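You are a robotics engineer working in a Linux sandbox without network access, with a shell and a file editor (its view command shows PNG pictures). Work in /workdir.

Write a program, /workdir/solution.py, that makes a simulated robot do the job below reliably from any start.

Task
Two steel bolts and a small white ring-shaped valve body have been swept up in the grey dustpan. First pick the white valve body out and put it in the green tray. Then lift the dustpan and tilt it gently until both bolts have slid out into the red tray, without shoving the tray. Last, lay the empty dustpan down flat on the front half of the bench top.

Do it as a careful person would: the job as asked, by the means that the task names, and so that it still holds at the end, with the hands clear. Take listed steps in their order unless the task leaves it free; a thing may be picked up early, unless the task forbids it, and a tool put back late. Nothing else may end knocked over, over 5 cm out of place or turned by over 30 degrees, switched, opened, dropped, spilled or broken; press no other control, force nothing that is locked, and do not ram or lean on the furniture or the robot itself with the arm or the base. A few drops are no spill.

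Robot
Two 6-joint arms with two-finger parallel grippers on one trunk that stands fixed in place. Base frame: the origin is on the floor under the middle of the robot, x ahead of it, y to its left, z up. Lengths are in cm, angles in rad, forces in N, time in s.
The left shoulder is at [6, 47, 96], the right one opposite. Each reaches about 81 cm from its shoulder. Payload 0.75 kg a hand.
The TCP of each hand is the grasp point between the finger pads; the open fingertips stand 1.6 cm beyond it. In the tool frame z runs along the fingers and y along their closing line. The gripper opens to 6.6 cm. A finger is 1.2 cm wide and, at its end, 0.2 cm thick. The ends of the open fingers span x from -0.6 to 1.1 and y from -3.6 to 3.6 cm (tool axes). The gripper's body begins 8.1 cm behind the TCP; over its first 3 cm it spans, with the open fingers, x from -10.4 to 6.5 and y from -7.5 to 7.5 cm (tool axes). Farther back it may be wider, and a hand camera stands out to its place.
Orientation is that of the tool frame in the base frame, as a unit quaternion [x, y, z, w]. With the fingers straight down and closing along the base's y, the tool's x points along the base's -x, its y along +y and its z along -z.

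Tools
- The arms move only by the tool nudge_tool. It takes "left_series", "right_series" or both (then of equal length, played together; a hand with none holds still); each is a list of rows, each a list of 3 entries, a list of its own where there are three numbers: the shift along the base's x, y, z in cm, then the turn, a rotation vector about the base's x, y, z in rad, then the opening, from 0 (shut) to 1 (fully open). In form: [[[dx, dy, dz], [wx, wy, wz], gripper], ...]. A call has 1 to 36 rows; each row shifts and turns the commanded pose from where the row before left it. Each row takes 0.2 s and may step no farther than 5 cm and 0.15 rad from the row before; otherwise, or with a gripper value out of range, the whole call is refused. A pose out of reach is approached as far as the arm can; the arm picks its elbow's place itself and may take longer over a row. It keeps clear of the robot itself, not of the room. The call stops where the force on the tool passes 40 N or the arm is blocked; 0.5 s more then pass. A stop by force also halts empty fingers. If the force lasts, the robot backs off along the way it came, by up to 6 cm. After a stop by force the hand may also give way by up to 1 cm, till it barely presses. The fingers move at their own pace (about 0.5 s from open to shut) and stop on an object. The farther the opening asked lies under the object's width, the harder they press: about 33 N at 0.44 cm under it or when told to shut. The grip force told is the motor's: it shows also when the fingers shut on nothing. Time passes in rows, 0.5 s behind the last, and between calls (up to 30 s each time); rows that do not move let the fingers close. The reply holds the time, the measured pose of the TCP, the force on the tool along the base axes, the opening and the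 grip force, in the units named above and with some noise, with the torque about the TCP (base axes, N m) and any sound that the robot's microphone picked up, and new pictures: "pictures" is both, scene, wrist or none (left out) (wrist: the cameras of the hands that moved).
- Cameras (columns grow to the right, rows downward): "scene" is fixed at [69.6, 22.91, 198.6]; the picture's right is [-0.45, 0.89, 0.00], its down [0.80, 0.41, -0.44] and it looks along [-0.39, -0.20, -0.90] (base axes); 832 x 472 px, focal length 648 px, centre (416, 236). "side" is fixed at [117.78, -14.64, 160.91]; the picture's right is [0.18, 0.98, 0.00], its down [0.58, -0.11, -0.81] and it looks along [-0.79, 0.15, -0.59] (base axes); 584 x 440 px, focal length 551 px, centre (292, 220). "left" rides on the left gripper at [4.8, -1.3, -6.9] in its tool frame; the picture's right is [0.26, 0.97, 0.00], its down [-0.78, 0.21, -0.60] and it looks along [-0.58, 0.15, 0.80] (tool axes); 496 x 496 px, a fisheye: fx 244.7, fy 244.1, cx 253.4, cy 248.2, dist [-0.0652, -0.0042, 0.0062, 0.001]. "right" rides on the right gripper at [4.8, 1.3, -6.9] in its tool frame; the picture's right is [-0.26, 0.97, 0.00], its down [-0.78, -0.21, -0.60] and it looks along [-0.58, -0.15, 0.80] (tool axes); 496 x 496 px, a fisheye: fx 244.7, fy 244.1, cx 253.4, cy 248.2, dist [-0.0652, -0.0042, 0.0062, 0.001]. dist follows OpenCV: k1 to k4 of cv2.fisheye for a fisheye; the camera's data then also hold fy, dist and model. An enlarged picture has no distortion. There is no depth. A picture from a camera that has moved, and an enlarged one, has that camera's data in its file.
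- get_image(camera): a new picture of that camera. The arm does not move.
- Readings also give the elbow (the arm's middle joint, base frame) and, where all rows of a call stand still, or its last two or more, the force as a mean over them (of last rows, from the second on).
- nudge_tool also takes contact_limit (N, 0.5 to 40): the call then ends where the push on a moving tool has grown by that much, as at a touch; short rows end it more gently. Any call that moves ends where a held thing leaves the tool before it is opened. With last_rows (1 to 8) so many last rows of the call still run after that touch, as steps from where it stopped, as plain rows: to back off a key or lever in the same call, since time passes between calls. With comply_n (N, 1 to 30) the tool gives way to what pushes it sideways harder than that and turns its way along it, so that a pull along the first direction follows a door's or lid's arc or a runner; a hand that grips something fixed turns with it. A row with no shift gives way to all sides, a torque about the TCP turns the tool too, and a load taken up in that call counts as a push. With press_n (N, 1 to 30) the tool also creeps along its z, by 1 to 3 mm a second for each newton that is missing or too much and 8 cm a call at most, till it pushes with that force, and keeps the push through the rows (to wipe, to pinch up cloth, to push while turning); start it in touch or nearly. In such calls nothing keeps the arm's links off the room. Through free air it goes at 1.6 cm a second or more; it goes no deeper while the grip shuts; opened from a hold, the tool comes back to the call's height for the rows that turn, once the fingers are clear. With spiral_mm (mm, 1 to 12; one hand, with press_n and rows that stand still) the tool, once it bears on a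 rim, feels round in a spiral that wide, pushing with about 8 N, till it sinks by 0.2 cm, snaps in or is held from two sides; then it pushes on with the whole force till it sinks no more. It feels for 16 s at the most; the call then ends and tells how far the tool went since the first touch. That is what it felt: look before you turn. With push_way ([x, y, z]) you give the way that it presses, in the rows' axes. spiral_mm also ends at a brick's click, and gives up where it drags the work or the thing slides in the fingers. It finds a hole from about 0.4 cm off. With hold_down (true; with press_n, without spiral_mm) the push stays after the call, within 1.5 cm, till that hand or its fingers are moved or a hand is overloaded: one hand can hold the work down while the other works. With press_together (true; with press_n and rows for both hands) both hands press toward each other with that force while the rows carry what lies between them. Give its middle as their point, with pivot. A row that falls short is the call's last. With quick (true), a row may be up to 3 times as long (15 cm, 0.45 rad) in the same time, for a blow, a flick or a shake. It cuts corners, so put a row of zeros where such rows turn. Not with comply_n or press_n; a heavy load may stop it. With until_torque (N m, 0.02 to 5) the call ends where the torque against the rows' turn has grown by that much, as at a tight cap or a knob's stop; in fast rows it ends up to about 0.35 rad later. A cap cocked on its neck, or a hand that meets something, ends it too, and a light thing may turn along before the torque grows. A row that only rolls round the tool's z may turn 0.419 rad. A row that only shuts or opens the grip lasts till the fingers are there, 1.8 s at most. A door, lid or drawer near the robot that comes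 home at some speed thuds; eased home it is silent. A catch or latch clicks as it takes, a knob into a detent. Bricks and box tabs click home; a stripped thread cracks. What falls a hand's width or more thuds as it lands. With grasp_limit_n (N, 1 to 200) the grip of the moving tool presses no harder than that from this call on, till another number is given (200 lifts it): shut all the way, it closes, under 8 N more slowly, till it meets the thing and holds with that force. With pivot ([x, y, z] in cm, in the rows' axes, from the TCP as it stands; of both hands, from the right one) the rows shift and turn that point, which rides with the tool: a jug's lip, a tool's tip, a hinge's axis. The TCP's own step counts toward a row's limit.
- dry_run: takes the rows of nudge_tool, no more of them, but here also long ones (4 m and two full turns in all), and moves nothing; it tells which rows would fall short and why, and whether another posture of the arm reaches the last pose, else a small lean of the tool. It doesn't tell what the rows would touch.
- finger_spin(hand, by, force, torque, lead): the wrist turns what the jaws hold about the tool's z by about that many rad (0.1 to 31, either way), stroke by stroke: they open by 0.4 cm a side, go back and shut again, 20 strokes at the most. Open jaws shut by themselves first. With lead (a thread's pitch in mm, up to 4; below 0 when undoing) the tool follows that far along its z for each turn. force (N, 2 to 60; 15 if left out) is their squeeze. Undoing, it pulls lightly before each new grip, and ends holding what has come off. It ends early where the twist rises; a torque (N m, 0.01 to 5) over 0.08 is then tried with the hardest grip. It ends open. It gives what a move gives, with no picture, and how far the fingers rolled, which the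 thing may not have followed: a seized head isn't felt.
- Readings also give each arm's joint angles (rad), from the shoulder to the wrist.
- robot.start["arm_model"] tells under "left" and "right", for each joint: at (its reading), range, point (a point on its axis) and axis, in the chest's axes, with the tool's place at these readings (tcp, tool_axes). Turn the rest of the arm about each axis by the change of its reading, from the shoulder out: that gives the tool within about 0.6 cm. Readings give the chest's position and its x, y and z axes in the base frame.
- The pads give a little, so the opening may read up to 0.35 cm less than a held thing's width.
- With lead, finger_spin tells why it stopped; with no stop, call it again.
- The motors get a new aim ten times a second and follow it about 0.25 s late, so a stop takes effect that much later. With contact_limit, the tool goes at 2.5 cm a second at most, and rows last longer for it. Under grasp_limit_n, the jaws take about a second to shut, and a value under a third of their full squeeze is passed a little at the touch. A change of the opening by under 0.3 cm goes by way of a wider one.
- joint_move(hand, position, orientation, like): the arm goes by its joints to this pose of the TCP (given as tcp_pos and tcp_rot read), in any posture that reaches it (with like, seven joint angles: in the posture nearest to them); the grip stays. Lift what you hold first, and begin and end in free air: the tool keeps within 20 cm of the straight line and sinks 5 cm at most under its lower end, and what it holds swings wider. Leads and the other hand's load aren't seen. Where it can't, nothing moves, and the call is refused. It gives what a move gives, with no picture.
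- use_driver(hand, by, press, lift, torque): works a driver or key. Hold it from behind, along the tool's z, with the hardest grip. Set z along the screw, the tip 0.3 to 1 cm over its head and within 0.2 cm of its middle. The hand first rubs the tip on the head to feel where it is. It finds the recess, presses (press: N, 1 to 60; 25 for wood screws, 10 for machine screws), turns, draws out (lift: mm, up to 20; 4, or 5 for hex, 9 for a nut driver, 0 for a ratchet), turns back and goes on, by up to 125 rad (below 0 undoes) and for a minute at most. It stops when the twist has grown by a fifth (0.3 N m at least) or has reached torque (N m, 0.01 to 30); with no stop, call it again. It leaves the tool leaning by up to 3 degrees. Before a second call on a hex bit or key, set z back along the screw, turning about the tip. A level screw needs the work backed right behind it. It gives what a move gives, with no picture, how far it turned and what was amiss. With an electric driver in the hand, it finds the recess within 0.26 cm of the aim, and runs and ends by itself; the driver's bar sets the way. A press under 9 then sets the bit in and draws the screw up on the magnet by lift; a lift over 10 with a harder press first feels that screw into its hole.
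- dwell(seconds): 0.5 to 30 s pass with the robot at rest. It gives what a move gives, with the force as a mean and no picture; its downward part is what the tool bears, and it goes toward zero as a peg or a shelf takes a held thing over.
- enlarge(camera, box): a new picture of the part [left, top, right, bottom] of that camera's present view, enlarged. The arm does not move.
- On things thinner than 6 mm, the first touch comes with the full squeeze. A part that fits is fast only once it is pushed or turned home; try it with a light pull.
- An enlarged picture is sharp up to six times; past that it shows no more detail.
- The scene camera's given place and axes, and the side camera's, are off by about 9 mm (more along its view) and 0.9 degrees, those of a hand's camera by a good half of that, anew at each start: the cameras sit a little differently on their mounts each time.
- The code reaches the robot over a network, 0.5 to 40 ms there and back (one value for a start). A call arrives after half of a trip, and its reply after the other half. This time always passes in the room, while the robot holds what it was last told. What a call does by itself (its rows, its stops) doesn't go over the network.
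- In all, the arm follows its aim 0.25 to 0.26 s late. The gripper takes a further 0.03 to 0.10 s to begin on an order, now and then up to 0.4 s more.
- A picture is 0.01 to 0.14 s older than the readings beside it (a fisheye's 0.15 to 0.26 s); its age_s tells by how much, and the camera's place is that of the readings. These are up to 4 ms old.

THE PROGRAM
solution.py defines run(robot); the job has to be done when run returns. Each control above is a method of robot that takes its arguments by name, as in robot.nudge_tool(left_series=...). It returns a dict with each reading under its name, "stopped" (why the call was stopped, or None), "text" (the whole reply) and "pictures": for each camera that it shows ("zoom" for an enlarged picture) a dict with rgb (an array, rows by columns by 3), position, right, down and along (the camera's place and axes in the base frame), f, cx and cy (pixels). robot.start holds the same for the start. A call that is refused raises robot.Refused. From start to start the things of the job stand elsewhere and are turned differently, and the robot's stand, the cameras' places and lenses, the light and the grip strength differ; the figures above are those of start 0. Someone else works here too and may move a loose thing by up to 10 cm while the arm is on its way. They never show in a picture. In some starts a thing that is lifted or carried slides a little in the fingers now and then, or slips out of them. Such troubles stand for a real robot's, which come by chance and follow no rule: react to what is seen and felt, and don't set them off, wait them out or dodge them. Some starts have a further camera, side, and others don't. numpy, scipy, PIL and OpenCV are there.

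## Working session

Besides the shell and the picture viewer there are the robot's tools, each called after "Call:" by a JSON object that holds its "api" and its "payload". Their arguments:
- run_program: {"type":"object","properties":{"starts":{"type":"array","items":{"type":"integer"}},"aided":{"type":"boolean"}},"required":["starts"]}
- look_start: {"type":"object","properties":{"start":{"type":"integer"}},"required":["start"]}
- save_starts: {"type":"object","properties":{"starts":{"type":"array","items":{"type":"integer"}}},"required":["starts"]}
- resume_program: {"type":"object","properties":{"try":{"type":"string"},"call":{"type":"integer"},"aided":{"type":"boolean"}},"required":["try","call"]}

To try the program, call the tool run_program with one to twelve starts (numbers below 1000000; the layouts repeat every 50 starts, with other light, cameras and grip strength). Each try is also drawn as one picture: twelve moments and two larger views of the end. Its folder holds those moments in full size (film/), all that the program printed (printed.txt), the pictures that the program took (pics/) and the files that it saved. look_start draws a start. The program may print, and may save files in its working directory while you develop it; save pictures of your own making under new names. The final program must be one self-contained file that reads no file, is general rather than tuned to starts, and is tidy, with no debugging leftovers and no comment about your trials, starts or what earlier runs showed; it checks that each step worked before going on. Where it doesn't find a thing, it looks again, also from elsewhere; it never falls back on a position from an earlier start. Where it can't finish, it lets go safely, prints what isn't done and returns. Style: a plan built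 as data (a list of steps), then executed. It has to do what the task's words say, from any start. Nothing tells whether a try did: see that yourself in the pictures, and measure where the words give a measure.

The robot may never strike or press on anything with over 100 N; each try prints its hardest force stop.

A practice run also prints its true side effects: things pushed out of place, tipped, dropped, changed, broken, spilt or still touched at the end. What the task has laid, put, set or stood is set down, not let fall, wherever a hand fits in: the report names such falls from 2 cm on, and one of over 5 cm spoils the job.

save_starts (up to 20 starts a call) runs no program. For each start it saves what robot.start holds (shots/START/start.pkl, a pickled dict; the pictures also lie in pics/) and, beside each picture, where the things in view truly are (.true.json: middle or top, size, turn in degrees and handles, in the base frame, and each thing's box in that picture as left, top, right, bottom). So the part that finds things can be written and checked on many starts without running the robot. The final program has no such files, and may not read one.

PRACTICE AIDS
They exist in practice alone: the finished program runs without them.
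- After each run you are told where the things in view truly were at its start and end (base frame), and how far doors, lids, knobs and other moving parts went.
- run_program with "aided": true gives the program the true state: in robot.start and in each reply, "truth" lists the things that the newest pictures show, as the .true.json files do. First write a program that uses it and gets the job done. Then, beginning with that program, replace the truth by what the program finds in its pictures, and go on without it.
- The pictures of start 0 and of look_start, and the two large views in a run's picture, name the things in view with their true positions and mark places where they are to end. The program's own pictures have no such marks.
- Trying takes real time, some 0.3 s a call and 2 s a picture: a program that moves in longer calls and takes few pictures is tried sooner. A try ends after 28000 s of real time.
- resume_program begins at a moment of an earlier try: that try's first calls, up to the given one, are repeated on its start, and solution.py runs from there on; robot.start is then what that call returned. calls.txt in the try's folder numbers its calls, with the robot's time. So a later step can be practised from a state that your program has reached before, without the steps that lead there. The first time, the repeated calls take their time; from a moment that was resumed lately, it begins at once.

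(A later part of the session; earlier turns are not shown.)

View /workdir/pics/b.png

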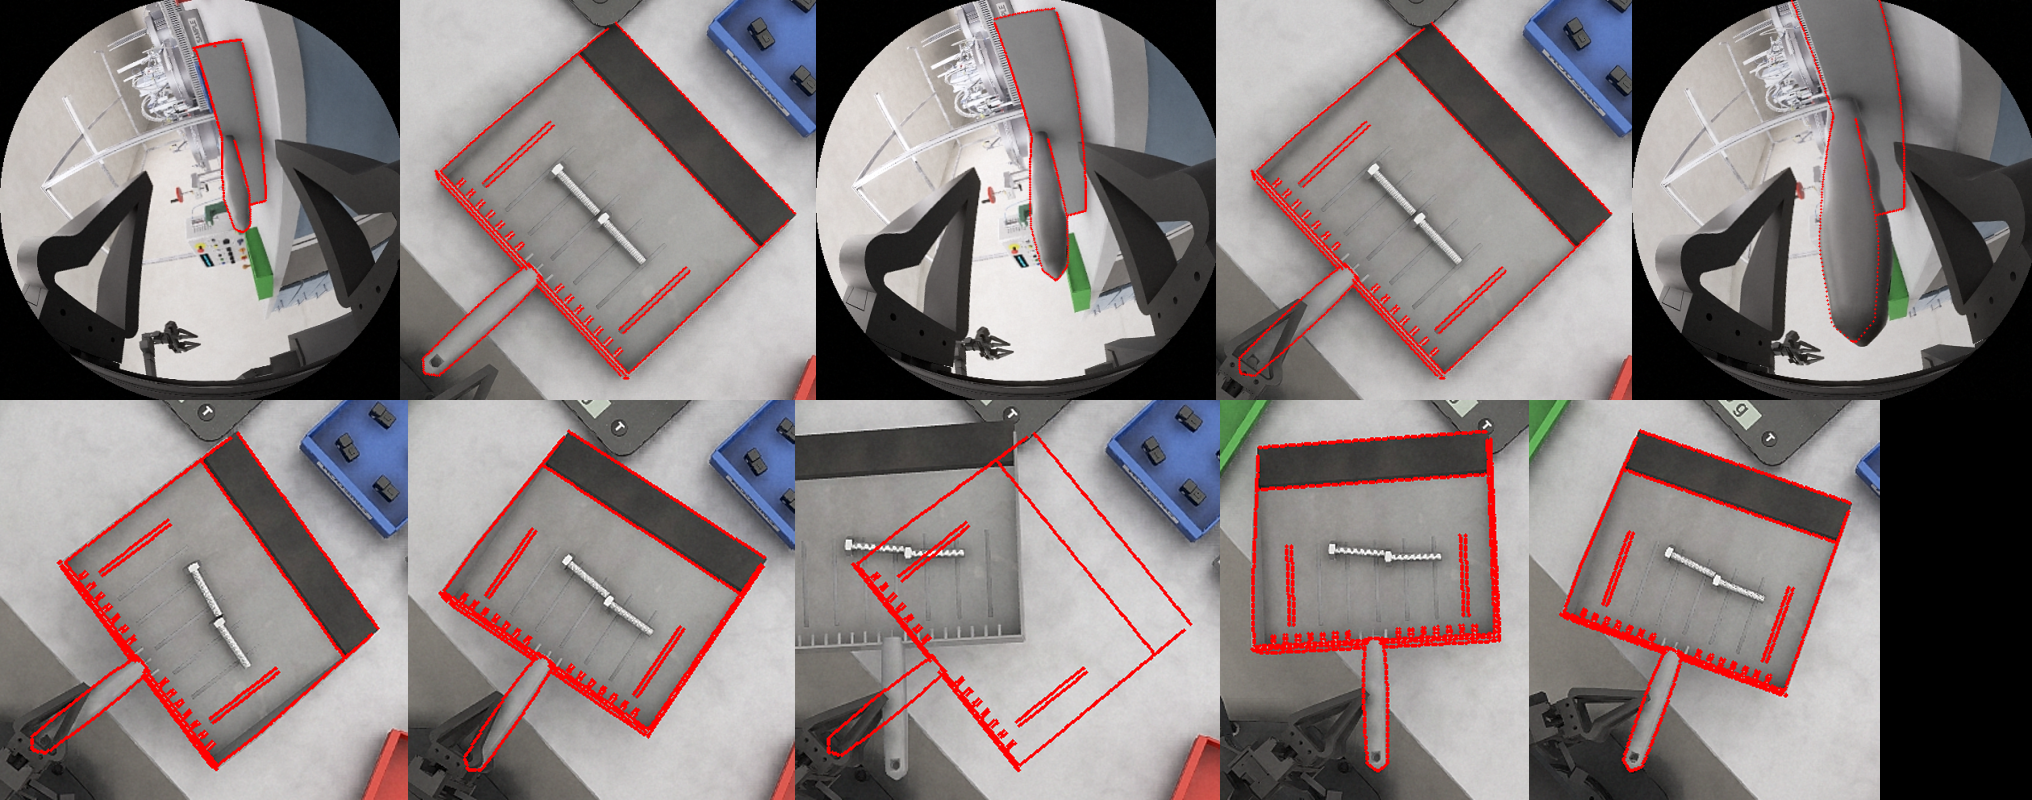

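```bash
cd /workdir && cat mk.sh && wc -l src/*.py && cat src/a_geom.py src/b_shapes.py src/c_view.py
```

```text
cd /workdir; cat src/[a-z]_*.py > clean.py; if [ "$1" = final ]; then cp clean.py solution.py; else cat clean.py devwrap.py > solution.py; fi; python3 -c "import solution" && wc -l clean.py
   97 src/a_geom.py
  124 src/b_shapes.py
  181 src/c_view.py
  118 src/d_sight.py
  189 src/e_arm.py
  100 src/f_plans.py
  274 src/g_job.py
 1083 total
"""Take the valve body out of the dustpan, pour the bolts into the red tray, lay the pan down.

Things are found by fitting their known outlines to the edges in a picture. The scene
camera gives their places and follows the carried pan; the hand cameras guide the grasps.
Lengths are in cm, angles in rad, poses are 4x4 matrices in the base frame.
"""
import itertools
from collections import namedtuple
from functools import partial

import cv2
import numpy as np
from scipy import ndimage, optimize
from scipy.spatial import ConvexHull
from scipy.spatial.transform import Rotation

DEG = np.pi / 180
X, Y, Z = np.eye(3)
EITHER = ORIGIN = np.zeros(3)


# ---------------------------------------------------------------- geometry

def turn(vector):
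    return Rotation.from_rotvec(vector).as_matrix()


def turn_vector(matrix):
    return Rotation.from_matrix(matrix).as_rotvec()


def pose(position=(0, 0, 0), rotation=np.eye(3)):
    result = np.eye(4)
    result[:3, :3], result[:3, 3] = rotation, position
    return result


def place(frame, points):
    """Points given in a frame, in the frame's parent."""
    return np.asarray(points, float) @ frame[:3, :3].T + frame[:3, 3]


def within(frame, points):
    """Points given in a frame's parent, in the frame."""
    return (np.asarray(points, float) - frame[:3, 3]) @ frame[:3, :3]


def shifted(frame, shift):
    return pose(frame[:3, 3] + shift, frame[:3, :3])


def at_height(frame, height):
    return shifted(frame, (height - frame[2, 3]) * Z)


def anchored(rotation, point, at):
    """The pose with this rotation that puts its own `point` at `at`."""
    return pose(np.asarray(at) - rotation @ point, rotation)


def between(first, last, share, pivot=ORIGIN):
    """The pose part of the way from first to last, with the pivot on a straight line."""
    rotation = turn(share * turn_vector(last[:3, :3] @ first[:3, :3].T)) @ first[:3, :3]
    return anchored(rotation, pivot, (1 - share) * place(first, pivot) + share * place(last, pivot))


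def apart(first, last):
    """Distance and angle between two poses."""
    return (np.linalg.norm(last[:3, 3] - first[:3, 3]),
            np.linalg.norm(turn_vector(last[:3, :3] @ first[:3, :3].T)))


def heading(frame):
    return np.arctan2(frame[1, 0], frame[0, 0])


def tilt(frame):
    return np.arccos(np.clip(frame[2, 2], -1, 1))


def laid_flat(frame, height):
    return at_height(pose(frame[:3, 3], turn(heading(frame) * Z)), height)


def unit(vectors):
    return vectors / (np.linalg.norm(vectors, axis=-1, keepdims=True) + 1e-12)


def box(xs, ys, zs):
    return np.array(list(itertools.product(xs, ys, zs)), float)


def ring(radius, height, count):
    angles = np.arange(count) * 2 * np.pi / count
    return np.c_[radius * np.cos(angles), radius * np.sin(angles), np.full(count, height)]


# ---------------------------------------------------------------- shapes of the things

class Shape:
    """Points along the edges that a thing shows in a picture.

    A line is (start, end, way to its lighter side, normal, normal) and shows to an eye
    that both normals face. solids are convex, given by their corners, and hide lines.
    With a colour the edges are sought in that tint, otherwise in the lightness.
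    """

    def __init__(self, lines, solids=(), colour=None, contrast=0.012):
        self.colour, self.contrast = colour, contrast
        self.solids = [np.unique(ConvexHull(corners).equations.round(6), axis=0) for corners in solids]
        rows = []
        for a, b, *sides in np.array(lines, float):
            count = max(1, round(np.linalg.norm(b - a) / 0.15))
            rows += [(a + (b - a) * (k + 0.5) / count, unit(b - a), *sides) for k in range(count)]
        self.samples = np.array(rows)

    def seen_from(self, eye):
        """Place, direction and lighter side of the edge points that show from there."""
        facing = ((eye - self.samples[:, :1]) * self.samples[:, 3:]).sum(2) > 0
        samples = self.samples[facing.all(1)]
        rays = unit(eye - samples[:, 0])
        shown = np.ones(len(samples), bool)
        for faces in self.solids:
            slope = rays @ faces[:, :3].T + 1e-9
            cross = -(samples[:, 0] @ faces[:, :3].T + faces[:, 3] + 0.02) / slope
            enter = np.where(slope < 0, cross, 0).max(1).clip(0)
            shown &= np.where(slope > 0, cross, np.inf).min(1) <= enter
        return samples[shown].transpose(1, 0, 2)[:3]


def line(start, end, light=EITHER, face=Z):
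    """A line on a face with this normal."""
    return start, end, light, face, face


def outline(corners, lighter=False):
    """The lines that may form the outline of a convex solid, which may be known to be lighter."""
    hull = ConvexHull(corners)
    return [(*corners[np.delete(face, k)], -(one + other) if lighter else EITHER, one, -other)
            for face, one, neighbours in zip(hull.simplices, hull.equations[:, :3], hull.neighbors)
            for k, other in enumerate(hull.equations[neighbours, :3]) if one @ other < 0.99999]


def both_sides(parts):
    """These lines or solids, and their mirror images in the plane y = 0."""
    return [np.array(part, float) * (1, side, 1) for part in parts for side in (1, -1)]


BENCH_Z = 88.0
BENCH_FRONT = np.array([38, 0, BENCH_Z])  # about the middle of what both arms reach

# The pan's frame lies under the middle of its back wall, with x toward the lip.
PAN_LENGTH, PAN_HALF, PAN_WALL, PAN_FLOOR, LIP_START = 21.67, 12.3, 4.78, 0.4, 17.09
LIP = np.array([PAN_LENGTH, 0, 0])
PAN_BOX = box((0, PAN_LENGTH), (-PAN_HALF, PAN_HALF), (0, PAN_WALL))
HANDLE = np.array([(x, width * c, height + thickness * s) for c, s, _ in ring(1, 0, 12)
                   for x, height, width, thickness in [(0.4, 4.13, 0.92, 0.78), (-3.0, 4.53, 1.15, 0.92),
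                                                       (-6.2, 4.86, 1.18, 1.06), (-9.0, 5.07, 1.13, 1.12),
                                                       (-11.9, 5.23, 1.0, 0.68), (-12.6, 5.27, 0.1, 0.08)]])
HANDLE_GRIP = np.array([-6.5, 0, 4.9])

# A finger in the tool frame, with y from its pad: four corners at the tip and four at the root.
FINGER = np.vstack([box((-0.1, 0.95), (-0.1, 0.45), [1.7]), box((-2.0, 2.2), (0, 3.5), [-5])])
HAND_CAMERA, HAND_BODY = box((3.3, 6.2), (-3, 3), (-8.1, -6.7)), box((-10.4, 6.5), (-7.5, 7.5), (-14, -8.1))
HAND_PARTS = [ConvexHull(corners).equations for corners in (FINGER, HAND_CAMERA, HAND_BODY)]

VALVE_RADIUS, VALVE_BORE, VALVE_HEIGHT = 1.32, 0.85, 2.3
TRAY_BOXES = {"red": box((-8.65, 8.65), (-6.65, 6.65), (0, 4.5)), "green": box((-8.6, 8.6), (-5.6, 5.6), (0, 4.0))}
TRAY_FLANGES = {"red": 0.7 * X, "green": 0.7 * Y}
TRAY_FLOOR = 0.3
CELL = 0.2  # spacing of the grids on which floors are searched


def pan_shape():
    inner = PAN_HALF - 0.3
    rim = [(0.3, PAN_WALL), (5.13, PAN_WALL), (20.8, 0.28)]
    lines = [line((LIP_START, 0, 0.5), (LIP_START, inner, 0.5), -X),
             line((PAN_LENGTH, 0, 0.04), (PAN_LENGTH, inner, 0.04), X),
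             line((0.25, 0, PAN_WALL), (0.25, inner, PAN_WALL), -X),
             line((-0.05, 0, PAN_WALL), (-0.05, inner, PAN_WALL), X + Z, -X),
             line((0, 0, 0), (0, inner, 0), face=-X),
             line((0, PAN_HALF, 0), (20.8, PAN_HALF, 0), face=Y),
             line((0, PAN_HALF, 0), (0, PAN_HALF, PAN_WALL), face=-X)]
    for (x0, z0), (x1, z1) in zip(rim, rim[1:]):
        lines += [line((x0, inner, z0), (x1, inner, z1), Y), line((x0, PAN_HALF, z0), (x1, PAN_HALF, z1), Z - Y, Y)]
    for side in (-1, 1):
        rib, teeth = 9.03 + 0.25 * side, np.arange(2, 9) * 1.254 + 0.15 * side
        lines.append(line((2.65, rib, PAN_FLOOR), (11.05, rib, PAN_FLOOR), side * Y))
        lines += [line((0.5, y, PAN_WALL), (1.3, y, PAN_WALL), -side * Y) for y in teeth]
    side_wall = [(x, y, z) for x, top in rim for y in (12.05, 12.15) for z in (0, top)]
    back_wall = box((0.1, 0.2), (-inner, inner), (0, PAN_WALL))
    return Shape(outline(HANDLE) + both_sides(lines), [HANDLE, back_wall, *both_sides([side_wall])])


def valve_shape():
    """The white ring of the valve body's upper end, about the body's middle."""
    lines = []
    for radius, light in ((VALVE_BORE, 1), (VALVE_RADIUS, -1)):
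        corners = ring(radius, VALVE_HEIGHT / 2, 28)
        lines += [line(a, b, (a + b) * (light, light, 0)) for a, b in zip(corners, np.roll(corners, 1, 0))]
    return Shape(lines)


def fingers_shape():
    """The ends of the open fingers in the tool frame, as the hand's camera sees them."""
    return Shape(both_sides([line((-0.03, 3.28, 1.6), (0.86, 3.28, 1.6), Z, X),
                             line((-0.03, 3.28, 1.6), (-1.12, 3.57, -1.4), -X, X),
                             line((0.86, 3.65, 1.6), (1.42, 4.67, -1.0), X + Y, X)]), contrast=0.03)


def tray_corners(colour):
    """The outer corners of a tray, which has flanges on two sides of its rim."""
    corners = TRAY_BOXES[colour]
    return corners + np.sign(corners * corners[:, 2:]) * TRAY_FLANGES[colour]


PAN, VALVE, FINGERS = pan_shape(), valve_shape(), fingers_shape()
TRAYS = {colour: Shape(outline(tray_corners(colour), lighter=True), colour=colour, contrast=0.03)
         for colour in TRAY_BOXES}


# ---------------------------------------------------------------- pictures

class View:
    """A picture with its camera; `correction` moves the camera from its given pose."""

    def __init__(self, picture, correction=np.eye(4)):
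        self.rgb = np.asarray(picture["rgb"], np.float32)
        axes = np.array([picture["right"], picture["down"], picture["along"]]).T
        self.frame = correction @ pose(picture["position"], axes)
        self.eye = self.frame[:3, 3]
        self.focal = np.array([picture["f"], picture.get("fy", picture["f"])])
        self.centre = np.array([picture["cx"], picture["cy"]])
        self.fisheye = picture["dist"] if picture.get("model") == "fisheye" else None
        self.size = np.array(self.rgb.shape[1::-1])
        self.hidden = np.zeros(self.rgb.shape[:2], bool)

    def radius(self, angle):
        """How far from the picture's centre, in focal lengths, a ray at this angle shows."""
        return np.tan(angle) if self.fisheye is None else angle * np.polyval([*self.fisheye[::-1], 1], angle ** 2)

    def pixels(self, points):
        local = within(self.frame, points)
        aside = np.hypot(local[..., :1], local[..., 1:2]) + 1e-12
        return local[..., :2] / aside * self.radius(np.arctan2(aside, local[..., 2:])) * self.focal + self.centre

    def point(self, pixels, height):
        """Where the rays of these pixels reach that height."""
        flat, table = (pixels - self.centre) / self.focal, np.linspace(0, 1.4, 300)
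        angle = np.interp(np.linalg.norm(flat, axis=-1, keepdims=True), self.radius(table), table)
        rays = np.tan(angle) * unit(flat) @ self.frame[:3, :2].T + self.frame[:3, 2]
        return self.eye + rays * (height - self.eye[2]) / rays[..., 2:]

    def sample(self, image, points):
        """The image's values at a grid of points in the room."""
        grid = self.pixels(points).astype(np.float32)
        return cv2.remap(image, grid, None, cv2.INTER_LINEAR, borderMode=cv2.BORDER_REPLICATE)

    def covered(self, points):
        """Mask of the pixels covered by the convex solid with these corners."""
        mask = np.zeros(self.rgb.shape[:2], np.uint8)
        return cv2.fillConvexPoly(mask, cv2.convexHull(self.pixels(points).round().astype(np.int32)), 1) > 0

    def lightness(self):
        return np.log(self.rgb.max(2) + 20)

    def tint(self, colour):
        """How far red or green stands out over the other two channels, without the camera's colour cast."""
        exposed = self.rgb[self.rgb.max(2) < 250] + 1
        pale = exposed[exposed.min(1) >= np.percentile(exposed.min(1), 60)]
        rgb = (self.rgb * np.median(pale.max(1, keepdims=True) / pale, 0).clip(1, 1.4)).clip(0, 255)
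        own = {"red": 0, "green": 1}[colour]
        return ((rgb[..., own] - np.delete(rgb, own, 2).max(2)) / (rgb.max(2) + 30)).clip(0)


def grid(xs, ys, height):
    """Points of a level grid: x along the rows' index, y along the columns'."""
    return np.stack(np.broadcast_arrays(xs[:, None], ys[None, :], height), -1)


class Edges:
    """Fits a shape to the edges in a view."""

    WAYS = 16

    def __init__(self, view, shape):
        self.view, self.shape = view, shape
        image = view.tint(shape.colour).clip(0, 0.42) if shape.colour else view.lightness()
        smooth = cv2.GaussianBlur(image, (0, 0), 1.0)
        self.slopes = [cv2.Sobel(smooth, cv2.CV_32F, *axis) / 8 for axis in ((1, 0), (0, 1))]
        self.weakest = max(shape.contrast, 3.0 * float(np.percentile(np.hypot(*self.slopes), 40)))
        scaled = [(slope * 4000).astype(np.int16) for slope in self.slopes]
        edge = cv2.Canny(*scaled, 2800 * self.weakest, 5600 * self.weakest, L2gradient=True) > 0
        way = np.arctan2(self.slopes[1], self.slopes[0])
        signed = np.array([
            cv2.distanceTransform(np.uint8(~edge | (np.cos(way - angle) < 0.92)), cv2.DIST_L2, 3)
            for angle in np.arange(self.WAYS) * 2 * np.pi / self.WAYS])
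        half = self.WAYS // 2
        self.distance = np.concatenate([signed, np.minimum(signed[:half], signed[half:])])
        self.distance[:, view.hidden] = np.inf

    def spread_out(self, frame):
        """The edge points that show with the shape in this pose, evenly spaced in the picture."""
        samples = self.shape.seen_from(within(frame, self.view.eye))
        (pixels,), (normals,) = self.project(samples, frame[None, :3, :3], frame[None, :3, 3])
        _, kept = np.unique(np.c_[pixels // 6, normals.round()], axis=0, return_index=True)
        return samples[:, np.sort(kept)[::1 + len(kept) // 600]]

    def project(self, samples, rotations, positions):
        """Pixels and normals (toward the lighter side) of edge points, for many poses."""
        points, along, light = (part @ rotations.transpose(0, 2, 1) for part in samples)
        points = points + positions[:, None]
        pixels = self.view.pixels(points)
        tangent = unit(self.view.pixels(points + 0.01 * along) - pixels)
        side = np.where((np.cross(points - self.view.eye, along) * light).sum(-1) < 0, -1, 1)
        return pixels, np.stack([-tangent[..., 1], tangent[..., 0]], -1) * side[..., None]

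    def gaps(self, samples, rotations, positions):
        """Pixels from each edge point to the nearest picture edge that runs the same way."""
        pixels, normals = self.project(samples, rotations, positions)
        way = np.rint(np.arctan2(normals[..., 1], normals[..., 0]) * self.WAYS / (2 * np.pi)).astype(int)
        layer = np.where(samples[2].any(1), way % self.WAYS, self.WAYS + way % (self.WAYS // 2))
        whole = np.rint(pixels).astype(int)
        inside = whole.clip(0, self.view.size - 1)
        return np.where((whole == inside).all(-1), self.distance[layer, inside[..., 1], inside[..., 0]], np.inf)

    def fit(self, guess, spread, pivot=ORIGIN, tries=1500):
        """Pose of the shape near the guess, and the share of its edges found there.

        spread is how far the guess may be off: three shifts and three turns about the
        shape's point `pivot`, along the base's axes.
        """
        spread, hinge = np.asarray(spread, float), place(guess, pivot)

        def poses(steps):
            rotations = turn(steps[:, 3:] * spread[3:]) @ guess[:3, :3]
            return rotations, hinge + steps[:, :3] * spread[:3] - rotations @ pivot

        def single(step):
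            rotations, positions = poses(step[None])
            return pose(positions[0], rotations[0])

        results = []
        for step in self.search(self.spread_out(guess), poses, tries):
            for reach in (5, 3, 2, 2):
                samples = self.spread_out(single(step))
                step = self.polish(samples, poses, step, reach)
            gaps = self.gaps(samples, *poses(step[None]))[0]
            share = (gaps < 1.5).sum() / max(np.isfinite(gaps).sum(), 0.7 * len(gaps))
            results.append((share - 0.002 * step @ step, share, single(step)))
        _, share, best = max(results, key=lambda result: result[0])
        return best, share

    def rates(self, samples, poses, step):
        """Pixels and normals of the edge points, and how fast each part of the step moves them that way."""
        pixels, normals = self.project(samples, *poses(step + np.vstack([np.zeros(6), 0.01 * np.eye(6)])))
        return pixels[0], normals[0], ((pixels[1:] - pixels[0]) * normals[0]).sum(-1).T / 0.01

    def search(self, samples, poses, tries):
        """A few different promising steps from the guess, by random search that narrows down."""
        random = np.random.default_rng(0)
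        *_, rate = self.rates(samples, poses, np.zeros(6))
        stiffness, free = rate.T @ rate / len(rate), rate.any(0)
        telling = np.cumsum(1 + (rate @ np.linalg.inv(stiffness + np.eye(6)) * rate).sum(1))
        samples = samples[:, np.searchsorted(telling, np.linspace(0, telling[-1], 100))]
        steps = np.vstack([np.zeros(6), random.normal(size=(tries, 6)) * free])
        widest = np.clip(np.sqrt(stiffness.max()) / 2, 4, 20)
        for reach, keep in zip(np.geomspace(widest, 3, 8), (40, 30, 24, 18, 12, 8, 5, 3)):
            rotations, positions = poses(steps)
            gaps = self.gaps(samples, rotations, positions)
            cost = np.where(np.isfinite(gaps), np.minimum(gaps / reach, 1), 0.6).mean(1) + 0.003 * (steps ** 2).sum(1)
            order = np.argsort(cost)[:300]
            spots, _ = self.project(samples[:, ::8], rotations[order], positions[order])
            kept = []
            while len(order) and len(kept) < keep:
                kept.append(steps[order[0]])
                other = np.linalg.norm(spots - spots[0], axis=-1).mean(1) > 0.7 * reach
                order, spots = order[other], spots[other]
            scatter = np.linalg.inv(stiffness / (0.3 * reach) ** 2 + 4 * np.eye(6))
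            jitter = random.multivariate_normal(np.zeros(6), scatter, tries // 4) * free
            steps = np.vstack([kept, np.resize(kept, jitter.shape) + jitter])
        return kept

    def polish(self, samples, poses, step, reach):
        """One least-squares step that draws the edge points onto the picture's edges nearby."""
        pixels, normal, rate = self.rates(samples, poses, step)
        offsets = np.arange(-reach, reach + 0.1, 0.25)
        probe = pixels[:, None] + offsets[:, None] * normal[:, None]
        across = sum(ndimage.map_coordinates(slope, [probe[..., 1], probe[..., 0]], order=1) * normal[:, [axis]]
                     for axis, slope in enumerate(self.slopes))
        across = ndimage.gaussian_filter1d(np.where(samples[2].any(1)[:, None], across, abs(across)), 2)
        peak = (across * np.exp(-0.5 * (offsets / reach) ** 2)
                * (across >= ndimage.maximum_filter1d(across, 3, mode="constant", cval=np.inf)))
        found = peak.max(1) > 0.6 * self.weakest
        miss, rate = offsets[peak.argmax(1)][found], rate[found]
        change = np.zeros(6)
        for _ in range(5):
            weight = 0.5 / (1 + ((miss - rate @ change) / (0.4 * reach)) ** 2)
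            change = np.linalg.solve(rate.T * weight @ rate + np.eye(6), rate.T * weight @ miss - step)
        return step + change
```

```bash
cd /workdir && cat src/d_sight.py src/e_arm.py
```

```text
# ---------------------------------------------------------------- finding the things

class Setback(Exception):
    """A check has failed."""


def expect(condition, complaint):
    if not condition:
        raise Setback(complaint)


def leeway(level, height=0, tip=0, yaw=0):
    """How far a guessed pose may be off: shifts in cm, turns in degrees."""
    return np.array([level, level, height, tip * DEG, tip * DEG, yaw * DEG])


READING_ERROR = leeway(2.2, 1.2, 3, 3)  # how far a hand may truly be from where it is read


def doubt(view):
    return 0 if view.fisheye is None else READING_ERROR


class SceneCamera:
    def __init__(self, robot):
        self.robot = robot
        self.correction = pose()

    def wide(self):
        return View(self.robot.get_image(camera="scene")["pictures"]["scene"], self.correction)

    def zoom(self, points, margin):
        """An enlarged view of these points and so many cm around them."""
        whole = View(self.robot.start["pictures"]["scene"], self.correction)
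        pixels = whole.pixels(np.reshape(points, (-1, 1, 3)) + ring(margin, 0, 12)).reshape(-1, 2)
        corners = *pixels.min(0).clip(0, whole.size - 80), *pixels.max(0).clip(80, whole.size)
        reply = self.robot.enlarge(camera="scene", box=[int(value) for value in corners])
        return View(reply["pictures"]["zoom"], self.correction)


def pan_travel(first, last):
    """How far the pan's corners lie apart in two poses, at the most."""
    return np.linalg.norm(place(last, PAN_BOX) - place(first, PAN_BOX), axis=1).max()


def lies_flat(pan):
    return tilt(pan) < 2.5 * DEG and place(pan, LIP / 2)[2] < BENCH_Z + 0.8


def find_pan(view):
    """Rough pose of the pan anywhere on the bench before the robot, or None."""
    spread = np.array([10, 14, 0, 0, 0, 0.25]) + doubt(view)
    pan, share = Edges(view, PAN).fit(pose(BENCH_FRONT), spread, LIP / 2, tries=20000)
    return pan if share > 0.4 else None


def find_valve(spot, reach, view):
    """Pose of the valve body within about that reach of a spot, or None."""
    guess = at_height(pose(spot), BENCH_Z + PAN_FLOOR + VALVE_HEIGHT / 2)
    valve, share = Edges(view, VALVE).fit(guess, leeway(reach / 2) + doubt(view), tries=12000)
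    return laid_flat(valve, guess[2, 3]) if share > 0.65 else None


def find_tray(colour, last, view):
    """Pose of the tray, or None. Near its last pose it is found even if mostly hidden."""
    tint, corners = view.tint(colour), tray_corners(colour)
    labels, _ = ndimage.label(tint > 0.15)
    guesses = [] if last is None else [(last, leeway(0.2, yaw=1)), (last, leeway(5, yaw=12))]
    for label in np.argsort(-np.bincount(labels.ravel())[1:])[:3] + 1:
        spots = view.point(np.argwhere(labels == label)[:, ::-1], BENCH_Z + corners[:, 2].mean())
        middle, sides, angle = cv2.minAreaRect(spots[:, :2].astype(np.float32))
        if min(sides) > 11.5 and 15 < max(sides) < 28:
            yaw = (angle + 90 * (sides[1] > sides[0])) * DEG
            guesses.append((pose((*middle, BENCH_Z), turn(yaw * Z)), leeway(1, yaw=5)))
    edges = Edges(view, TRAYS[colour])
    for guess, spread in guesses:
        tray, share = edges.fit(guess, spread + doubt(view))
        inside = labels[view.covered(place(tray, corners * (1.06, 1.08, 1))) & (labels > 0)]
        if share > (0.2 if guess is last else 0.45) and len(inside) > 0.97 * np.isin(labels, np.unique(inside)).sum():
            return tray
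    return None


def floor_spots(view, frame, corners, margin):
    """A grid of points just over the floor of an open box, and which of them its walls leave in sight."""
    low, high, rim = corners[0, :2] + margin, corners[-1, :2] - margin, corners[-1, 2]
    spots, eye = grid(*map(np.arange, low, high, (CELL, CELL)), 1.0), within(frame, view.eye)
    at_rim = (spots + (eye - spots) * (rim - 1) / (eye[2] - 1))[..., :2]
    return spots, ((low < at_rim) & (at_rim < high)).all(-1)


def things_in_tray(view, colour, tray):
    """Area in cm2 that things of another colour cover on the tray's floor."""
    spots, in_sight = floor_spots(view, tray, TRAY_BOXES[colour], 0.45)
    tint = view.sample(view.tint(colour), place(tray, spots))
    return ndimage.binary_opening(in_sight & (tint < 0.5 * np.median(tint))).sum() * CELL ** 2


def things_in_pan(view, pan):
    """Points, in the pan's frame, of the bright things that lie on its floor or its lip."""
    spots, in_sight = floor_spots(view, pan, PAN_BOX, (2.0, 1.2))
    light = ndimage.gaussian_filter(view.sample(view.lightness(), place(pan, spots)), 1)
    plain = in_sight & (spots[..., 0] < LIP_START - 1.2)
    over_shade = light - ndimage.minimum_filter(np.where(plain, light, np.inf), round(1.8 / CELL))
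    contrast = np.where(plain, over_shade, ndimage.white_tophat(light, round(2.6 / CELL)))
    shine = (light - np.median(light)) * (in_sight & (contrast > 0.28))
    labels, _ = ndimage.label(shine > 0.25 * np.median(np.r_[0, shine[shine > 0]]))
    return spots[(labels > 0) & (np.bincount(labels.ravel())[labels] * CELL ** 2 > 0.6)]


def clutter_around(view, home, pan):
    """Points on the bench, around the pan's home, that dark or coloured things other than the pan cover."""
    spots = place(home, grid(np.arange(-2, PAN_LENGTH + 5, 0.5), np.arange(-27, 27, 0.5), 1.0))
    darkest = view.sample(view.rgb.min(2), spots)
    outside = view.sample(np.uint8(view.covered(place(pan, PAN.samples[:, 0]))), spots) == 0
    return spots[ndimage.binary_opening(outside & (darkest < 0.65 * np.percentile(darkest, 80)), iterations=2)]


# ---------------------------------------------------------------- the arms

UPPER_ARM, UPPER_ARM_BEND, FOREARM, HAND = 30.59, 0.196, 30.0, 20.0
JOINT_RANGES = np.array([(-2.2, 2.2), (-1.81, 1.22), (0.04, 2.9), (-3.05, 1.3), (0, 2.2), (-3.05, 3.05)])
EASY_REACH = 57.5  # from shoulder to wrist; a straighter arm moves in jerks
FULL_OPENING = 6.6
TRAVEL_Z = BENCH_Z + 23
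CARRY_HEIGHT = 6.3  # of a carried thing's underside over the bench: just clear of all rims


def pointing(bearing, lean):
    """Tool rotation with level jaws and the fingers leaning from straight down toward a bearing."""
    return turn(bearing * Z) @ turn((np.pi - lean) * Y)


def hand_clearance(tool, opening, points):
    """Least distance from the fingers, camera and body of a hand to these points; below 0 inside them."""
    local = within(tool, points)
    local[:, 1] = abs(local[:, 1])
    return min((spots @ faces[:, :3].T + faces[:, 3]).max(1).min()
               for faces, spots in zip(HAND_PARTS, (local - opening / 2 * Y, local, local)))


def unseen(view, tool, opening):
    """Mask of a hand camera's pixels that lie on the fingers or outside its round field."""
    fingers = both_sides([np.linspace(FINGER[:4], FINGER[4:], 8).reshape(-1, 3) + opening / 2 * Y])
    outside = np.linalg.norm(np.indices(view.size).T - view.centre, axis=-1) > view.focal[0]
    return np.any([outside, *(view.covered(place(tool, finger)) for finger in fingers)], axis=0)


class Arm:
    """An arm whose readings are corrected by what its camera sees."""

    def __init__(self, robot, hand):
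        self.robot, self.hand = robot, hand
        self.side = 1 if hand == "left" else -1
        self.shoulder = np.array(robot.start["chest position"]) + (6, 47 * self.side, 0)
        self.parking = pose(self.shoulder + (17, 13 * self.side, 21), pointing(0.65 * self.side, 0))
        self.offset, self.twist = np.zeros(3), np.eye(3)
        self.slack = np.ones(2)  # the way that shoulder and elbow last turned, from 0 to 1
        self.opening, self.taken_at = FULL_OPENING, None
        self.note(robot.start)
        self.mount = self.find_mount(robot.start["pictures"][hand])

    def note(self, reply):
        rotation = Rotation.from_quat(reply[f"{self.hand}_tcp_rot"]).as_matrix()
        self.reading = pose(reply[f"{self.hand}_tcp_pos"], rotation)
        self.width = reply[f"{self.hand}_grip_width"]
        expect(not reply.get("stopped"), f"the {self.hand} arm {reply.get('stopped')}")

    def corrected(self, reading):
        return pose(reading[:3, 3] + self.offset, self.twist @ reading[:3, :3])

    @property
    def pose(self):
        return self.corrected(self.reading)

    @property
    def holding(self):
        return self.opening == 0 and self.width > 1.2

    def wrist(self, tool):
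        """The way from the shoulder to the wrist, as the arm would read it with the tool in this pose."""
        return tool[:3, 3] - self.offset - HAND * self.twist.T @ tool[:3, 2] - self.shoulder

    def reachable(self, tool):
        """The pose, drawn toward the shoulder at the same height as far as an easy reach asks."""
        wrist = self.wrist(tool)
        excess = np.hypot(*wrist[:2]) - np.sqrt(EASY_REACH ** 2 - wrist[2] ** 2)
        return shifted(tool, -max(0, excess) * unit(wrist * (1, 1, 0)))

    def above(self, tool, height):
        return self.reachable(shifted(tool, height * Z))

    def posture(self, tool):
        """Joint angles for a tool pose, and the distance from shoulder to wrist."""
        wrist = self.wrist(tool)
        reach = np.linalg.norm(wrist)
        bearing, slope = np.arctan2(wrist[1], wrist[0]), np.arccos(wrist[2] / reach)
        upper, lower = (np.arccos(np.clip((a * a + reach * reach - b * b) / (2 * a * reach), -1, 1))
                        for a, b in ((UPPER_ARM, FOREARM), (FOREARM, UPPER_ARM)))
        rest = (turn(bearing * Z) @ turn((slope + lower) * Y)).T @ self.twist.T @ tool[:3, :3]
        return np.array([bearing, slope - upper - UPPER_ARM_BEND, upper + lower + UPPER_ARM_BEND,
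                         np.arctan2(rest[1, 2], rest[0, 2]), tilt(rest), np.arctan2(rest[2, 1], -rest[2, 0])]), reach

    def strain(self, tool):
        """0 for a pose well within reach, 1 at the arm's limits and more beyond."""
        angles, reach = self.posture(tool)
        room = np.r_[(UPPER_ARM + FOREARM - 1.5 - reach) / 5, ((angles[:, None] - JOINT_RANGES) * (3, -3)).ravel()]
        return ((1 - room).clip(0) ** 2).sum()

    def row(self, shift=ORIGIN, rotation=ORIGIN):
        return [shift.tolist(), rotation.tolist(), self.opening / FULL_OPENING]

    def row_between(self, first, last):
        """The row from one pose to the next. Where shoulder or elbow reverses, it leads by their friction."""
        (angles, reach), (after, _) = self.posture(first), self.posture(last)
        slack = (self.slack + ((after - angles)[1:3] / 0.005).clip(-0.5, 0.5)).clip(0, 1)
        lead, self.slack = (slack - self.slack) * (0.00075 * reach, 0.011), slack
        axis = turn(angles[0] * Z) @ Y
        elbow = self.shoulder + UPPER_ARM * turn((angles[1] + UPPER_ARM_BEND) * axis) @ Z
        return self.row(last[:3, 3] - first[:3, 3] + np.cross(axis, lead @ (last[:3, 3] - [self.shoulder, elbow])),
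                        turn_vector(last[:3, :3] @ first[:3, :3].T) + lead.sum() * axis)

    def play(self, rows):
        for first in range(0, len(rows), 36):
            self.note(self.robot.nudge_tool(**{f"{self.hand}_series": rows[first:first + 36]}))

    def move(self, goal, speed=10.0, turn_speed=0.35, pivot=ORIGIN):
        """Ease to the goal, with the tool's point `pivot` on a straight line."""
        start = self.pose
        distance, angle = apart(start, goal)
        times = np.linspace(0, 1, 4 + int(max(distance / speed, angle / turn_speed) / 0.2))
        path = [between(start, goal, share, pivot) for share in times ** 2 * (3 - 2 * times)]
        self.play([*map(self.row_between, path, path[1:]), self.row()])

    def settle(self, goal, tolerance=0.35, pivot=ORIGIN, **speeds):
        """Move to the goal and make up for what the soft joints fall short, but never push on."""
        shortfall = 0
        for _ in range(4):
            self.move(goal, pivot=pivot, **speeds)
            distance, angle = apart(self.pose @ pose(pivot), goal @ pose(pivot))
            if distance < tolerance and angle < max(0.02, tolerance / 30):
                return
            shortfall = shortfall + goal[:3, 3] - self.pose[:3, 3]
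            expect(np.linalg.norm(shortfall) < 3.5, f"the {self.hand} hand does not get to its place")

    def swing(self, goal):
        """Go through free air by the joints, in the posture that the plans reckon with."""
        self.offset, self.twist = np.zeros(3), np.eye(3)
        goal = self.reachable(goal)
        angles = self.posture(goal)[0]
        like = np.insert(angles * (-self.side, 1, 1, -self.side, 1, -self.side), 2, 0)
        self.slack = (angles > self.posture(self.pose)[0])[1:3].astype(float)
        self.note(self.robot.joint_move(hand=self.hand, position=goal[:3, 3].tolist(), like=like.tolist(),
                                        orientation=Rotation.from_matrix(goal[:3, :3]).as_quat().tolist()))

    def rise(self):
        for height in (TRAVEL_Z - 12, TRAVEL_Z):
            if self.pose[2, 3] < height - 3:
                self.move(self.reachable(at_height(self.pose, height)))

    def hover(self, tool):
        self.rise()
        self.swing(at_height(tool, TRAVEL_Z))

    def park(self):
        if apart(self.reading, self.parking)[0] > 4:
            self.rise()
            self.swing(self.parking)

    def grip(self, opening):
        if opening != self.opening:
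            self.opening, self.taken_at = opening, self.reading
            self.play([self.row()] * 3)

    def put_back(self):
        """Bring a held thing back to where it was taken."""
        if self.holding:
            home = self.corrected(self.taken_at)
            height = max(self.pose[2, 3], home[2, 3] + min(apart(self.pose, home)[0], CARRY_HEIGHT))
            for stop in (at_height(self.pose, height), at_height(home, height), home):
                self.settle(stop, tolerance=0.7, speed=4, turn_speed=0.15)

    def find_mount(self, picture):
        """Tell from the open fingertips how the camera sits on the hand."""
        view = View(picture, np.linalg.inv(self.reading))
        fingers, share = Edges(view, FINGERS).fit(pose(), leeway(0.5, 0.5, 0.3, 0.3), view.eye, tries=3000)
        return np.linalg.inv(fingers) if share > 0.75 else None

    def look(self):
        picture = self.robot.get_image(camera=self.hand)["pictures"][self.hand]
        if self.mount is None:
            self.mount = self.find_mount(picture)
        expect(self.mount is not None, f"the {self.hand} camera does not show the fingertips")
        view = View(picture, self.pose @ self.mount @ np.linalg.inv(self.reading))
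        view.hidden = unseen(view, self.pose, self.width)
        return view

    def align(self, shape, known, spread):
        """Correct the readings by where the hand's camera shows a thing whose pose is known, if it does."""
        view = self.look()
        seen, share = Edges(view, shape).fit(known, spread, within(known, view.eye), tries=12000)
        if share > 0.5:
            true = known @ np.linalg.inv(seen) @ self.pose
            self.offset, self.twist = true[:3, 3] - self.reading[:3, 3], true[:3, :3] @ self.reading[:3, :3].T
        return share > 0.5
```

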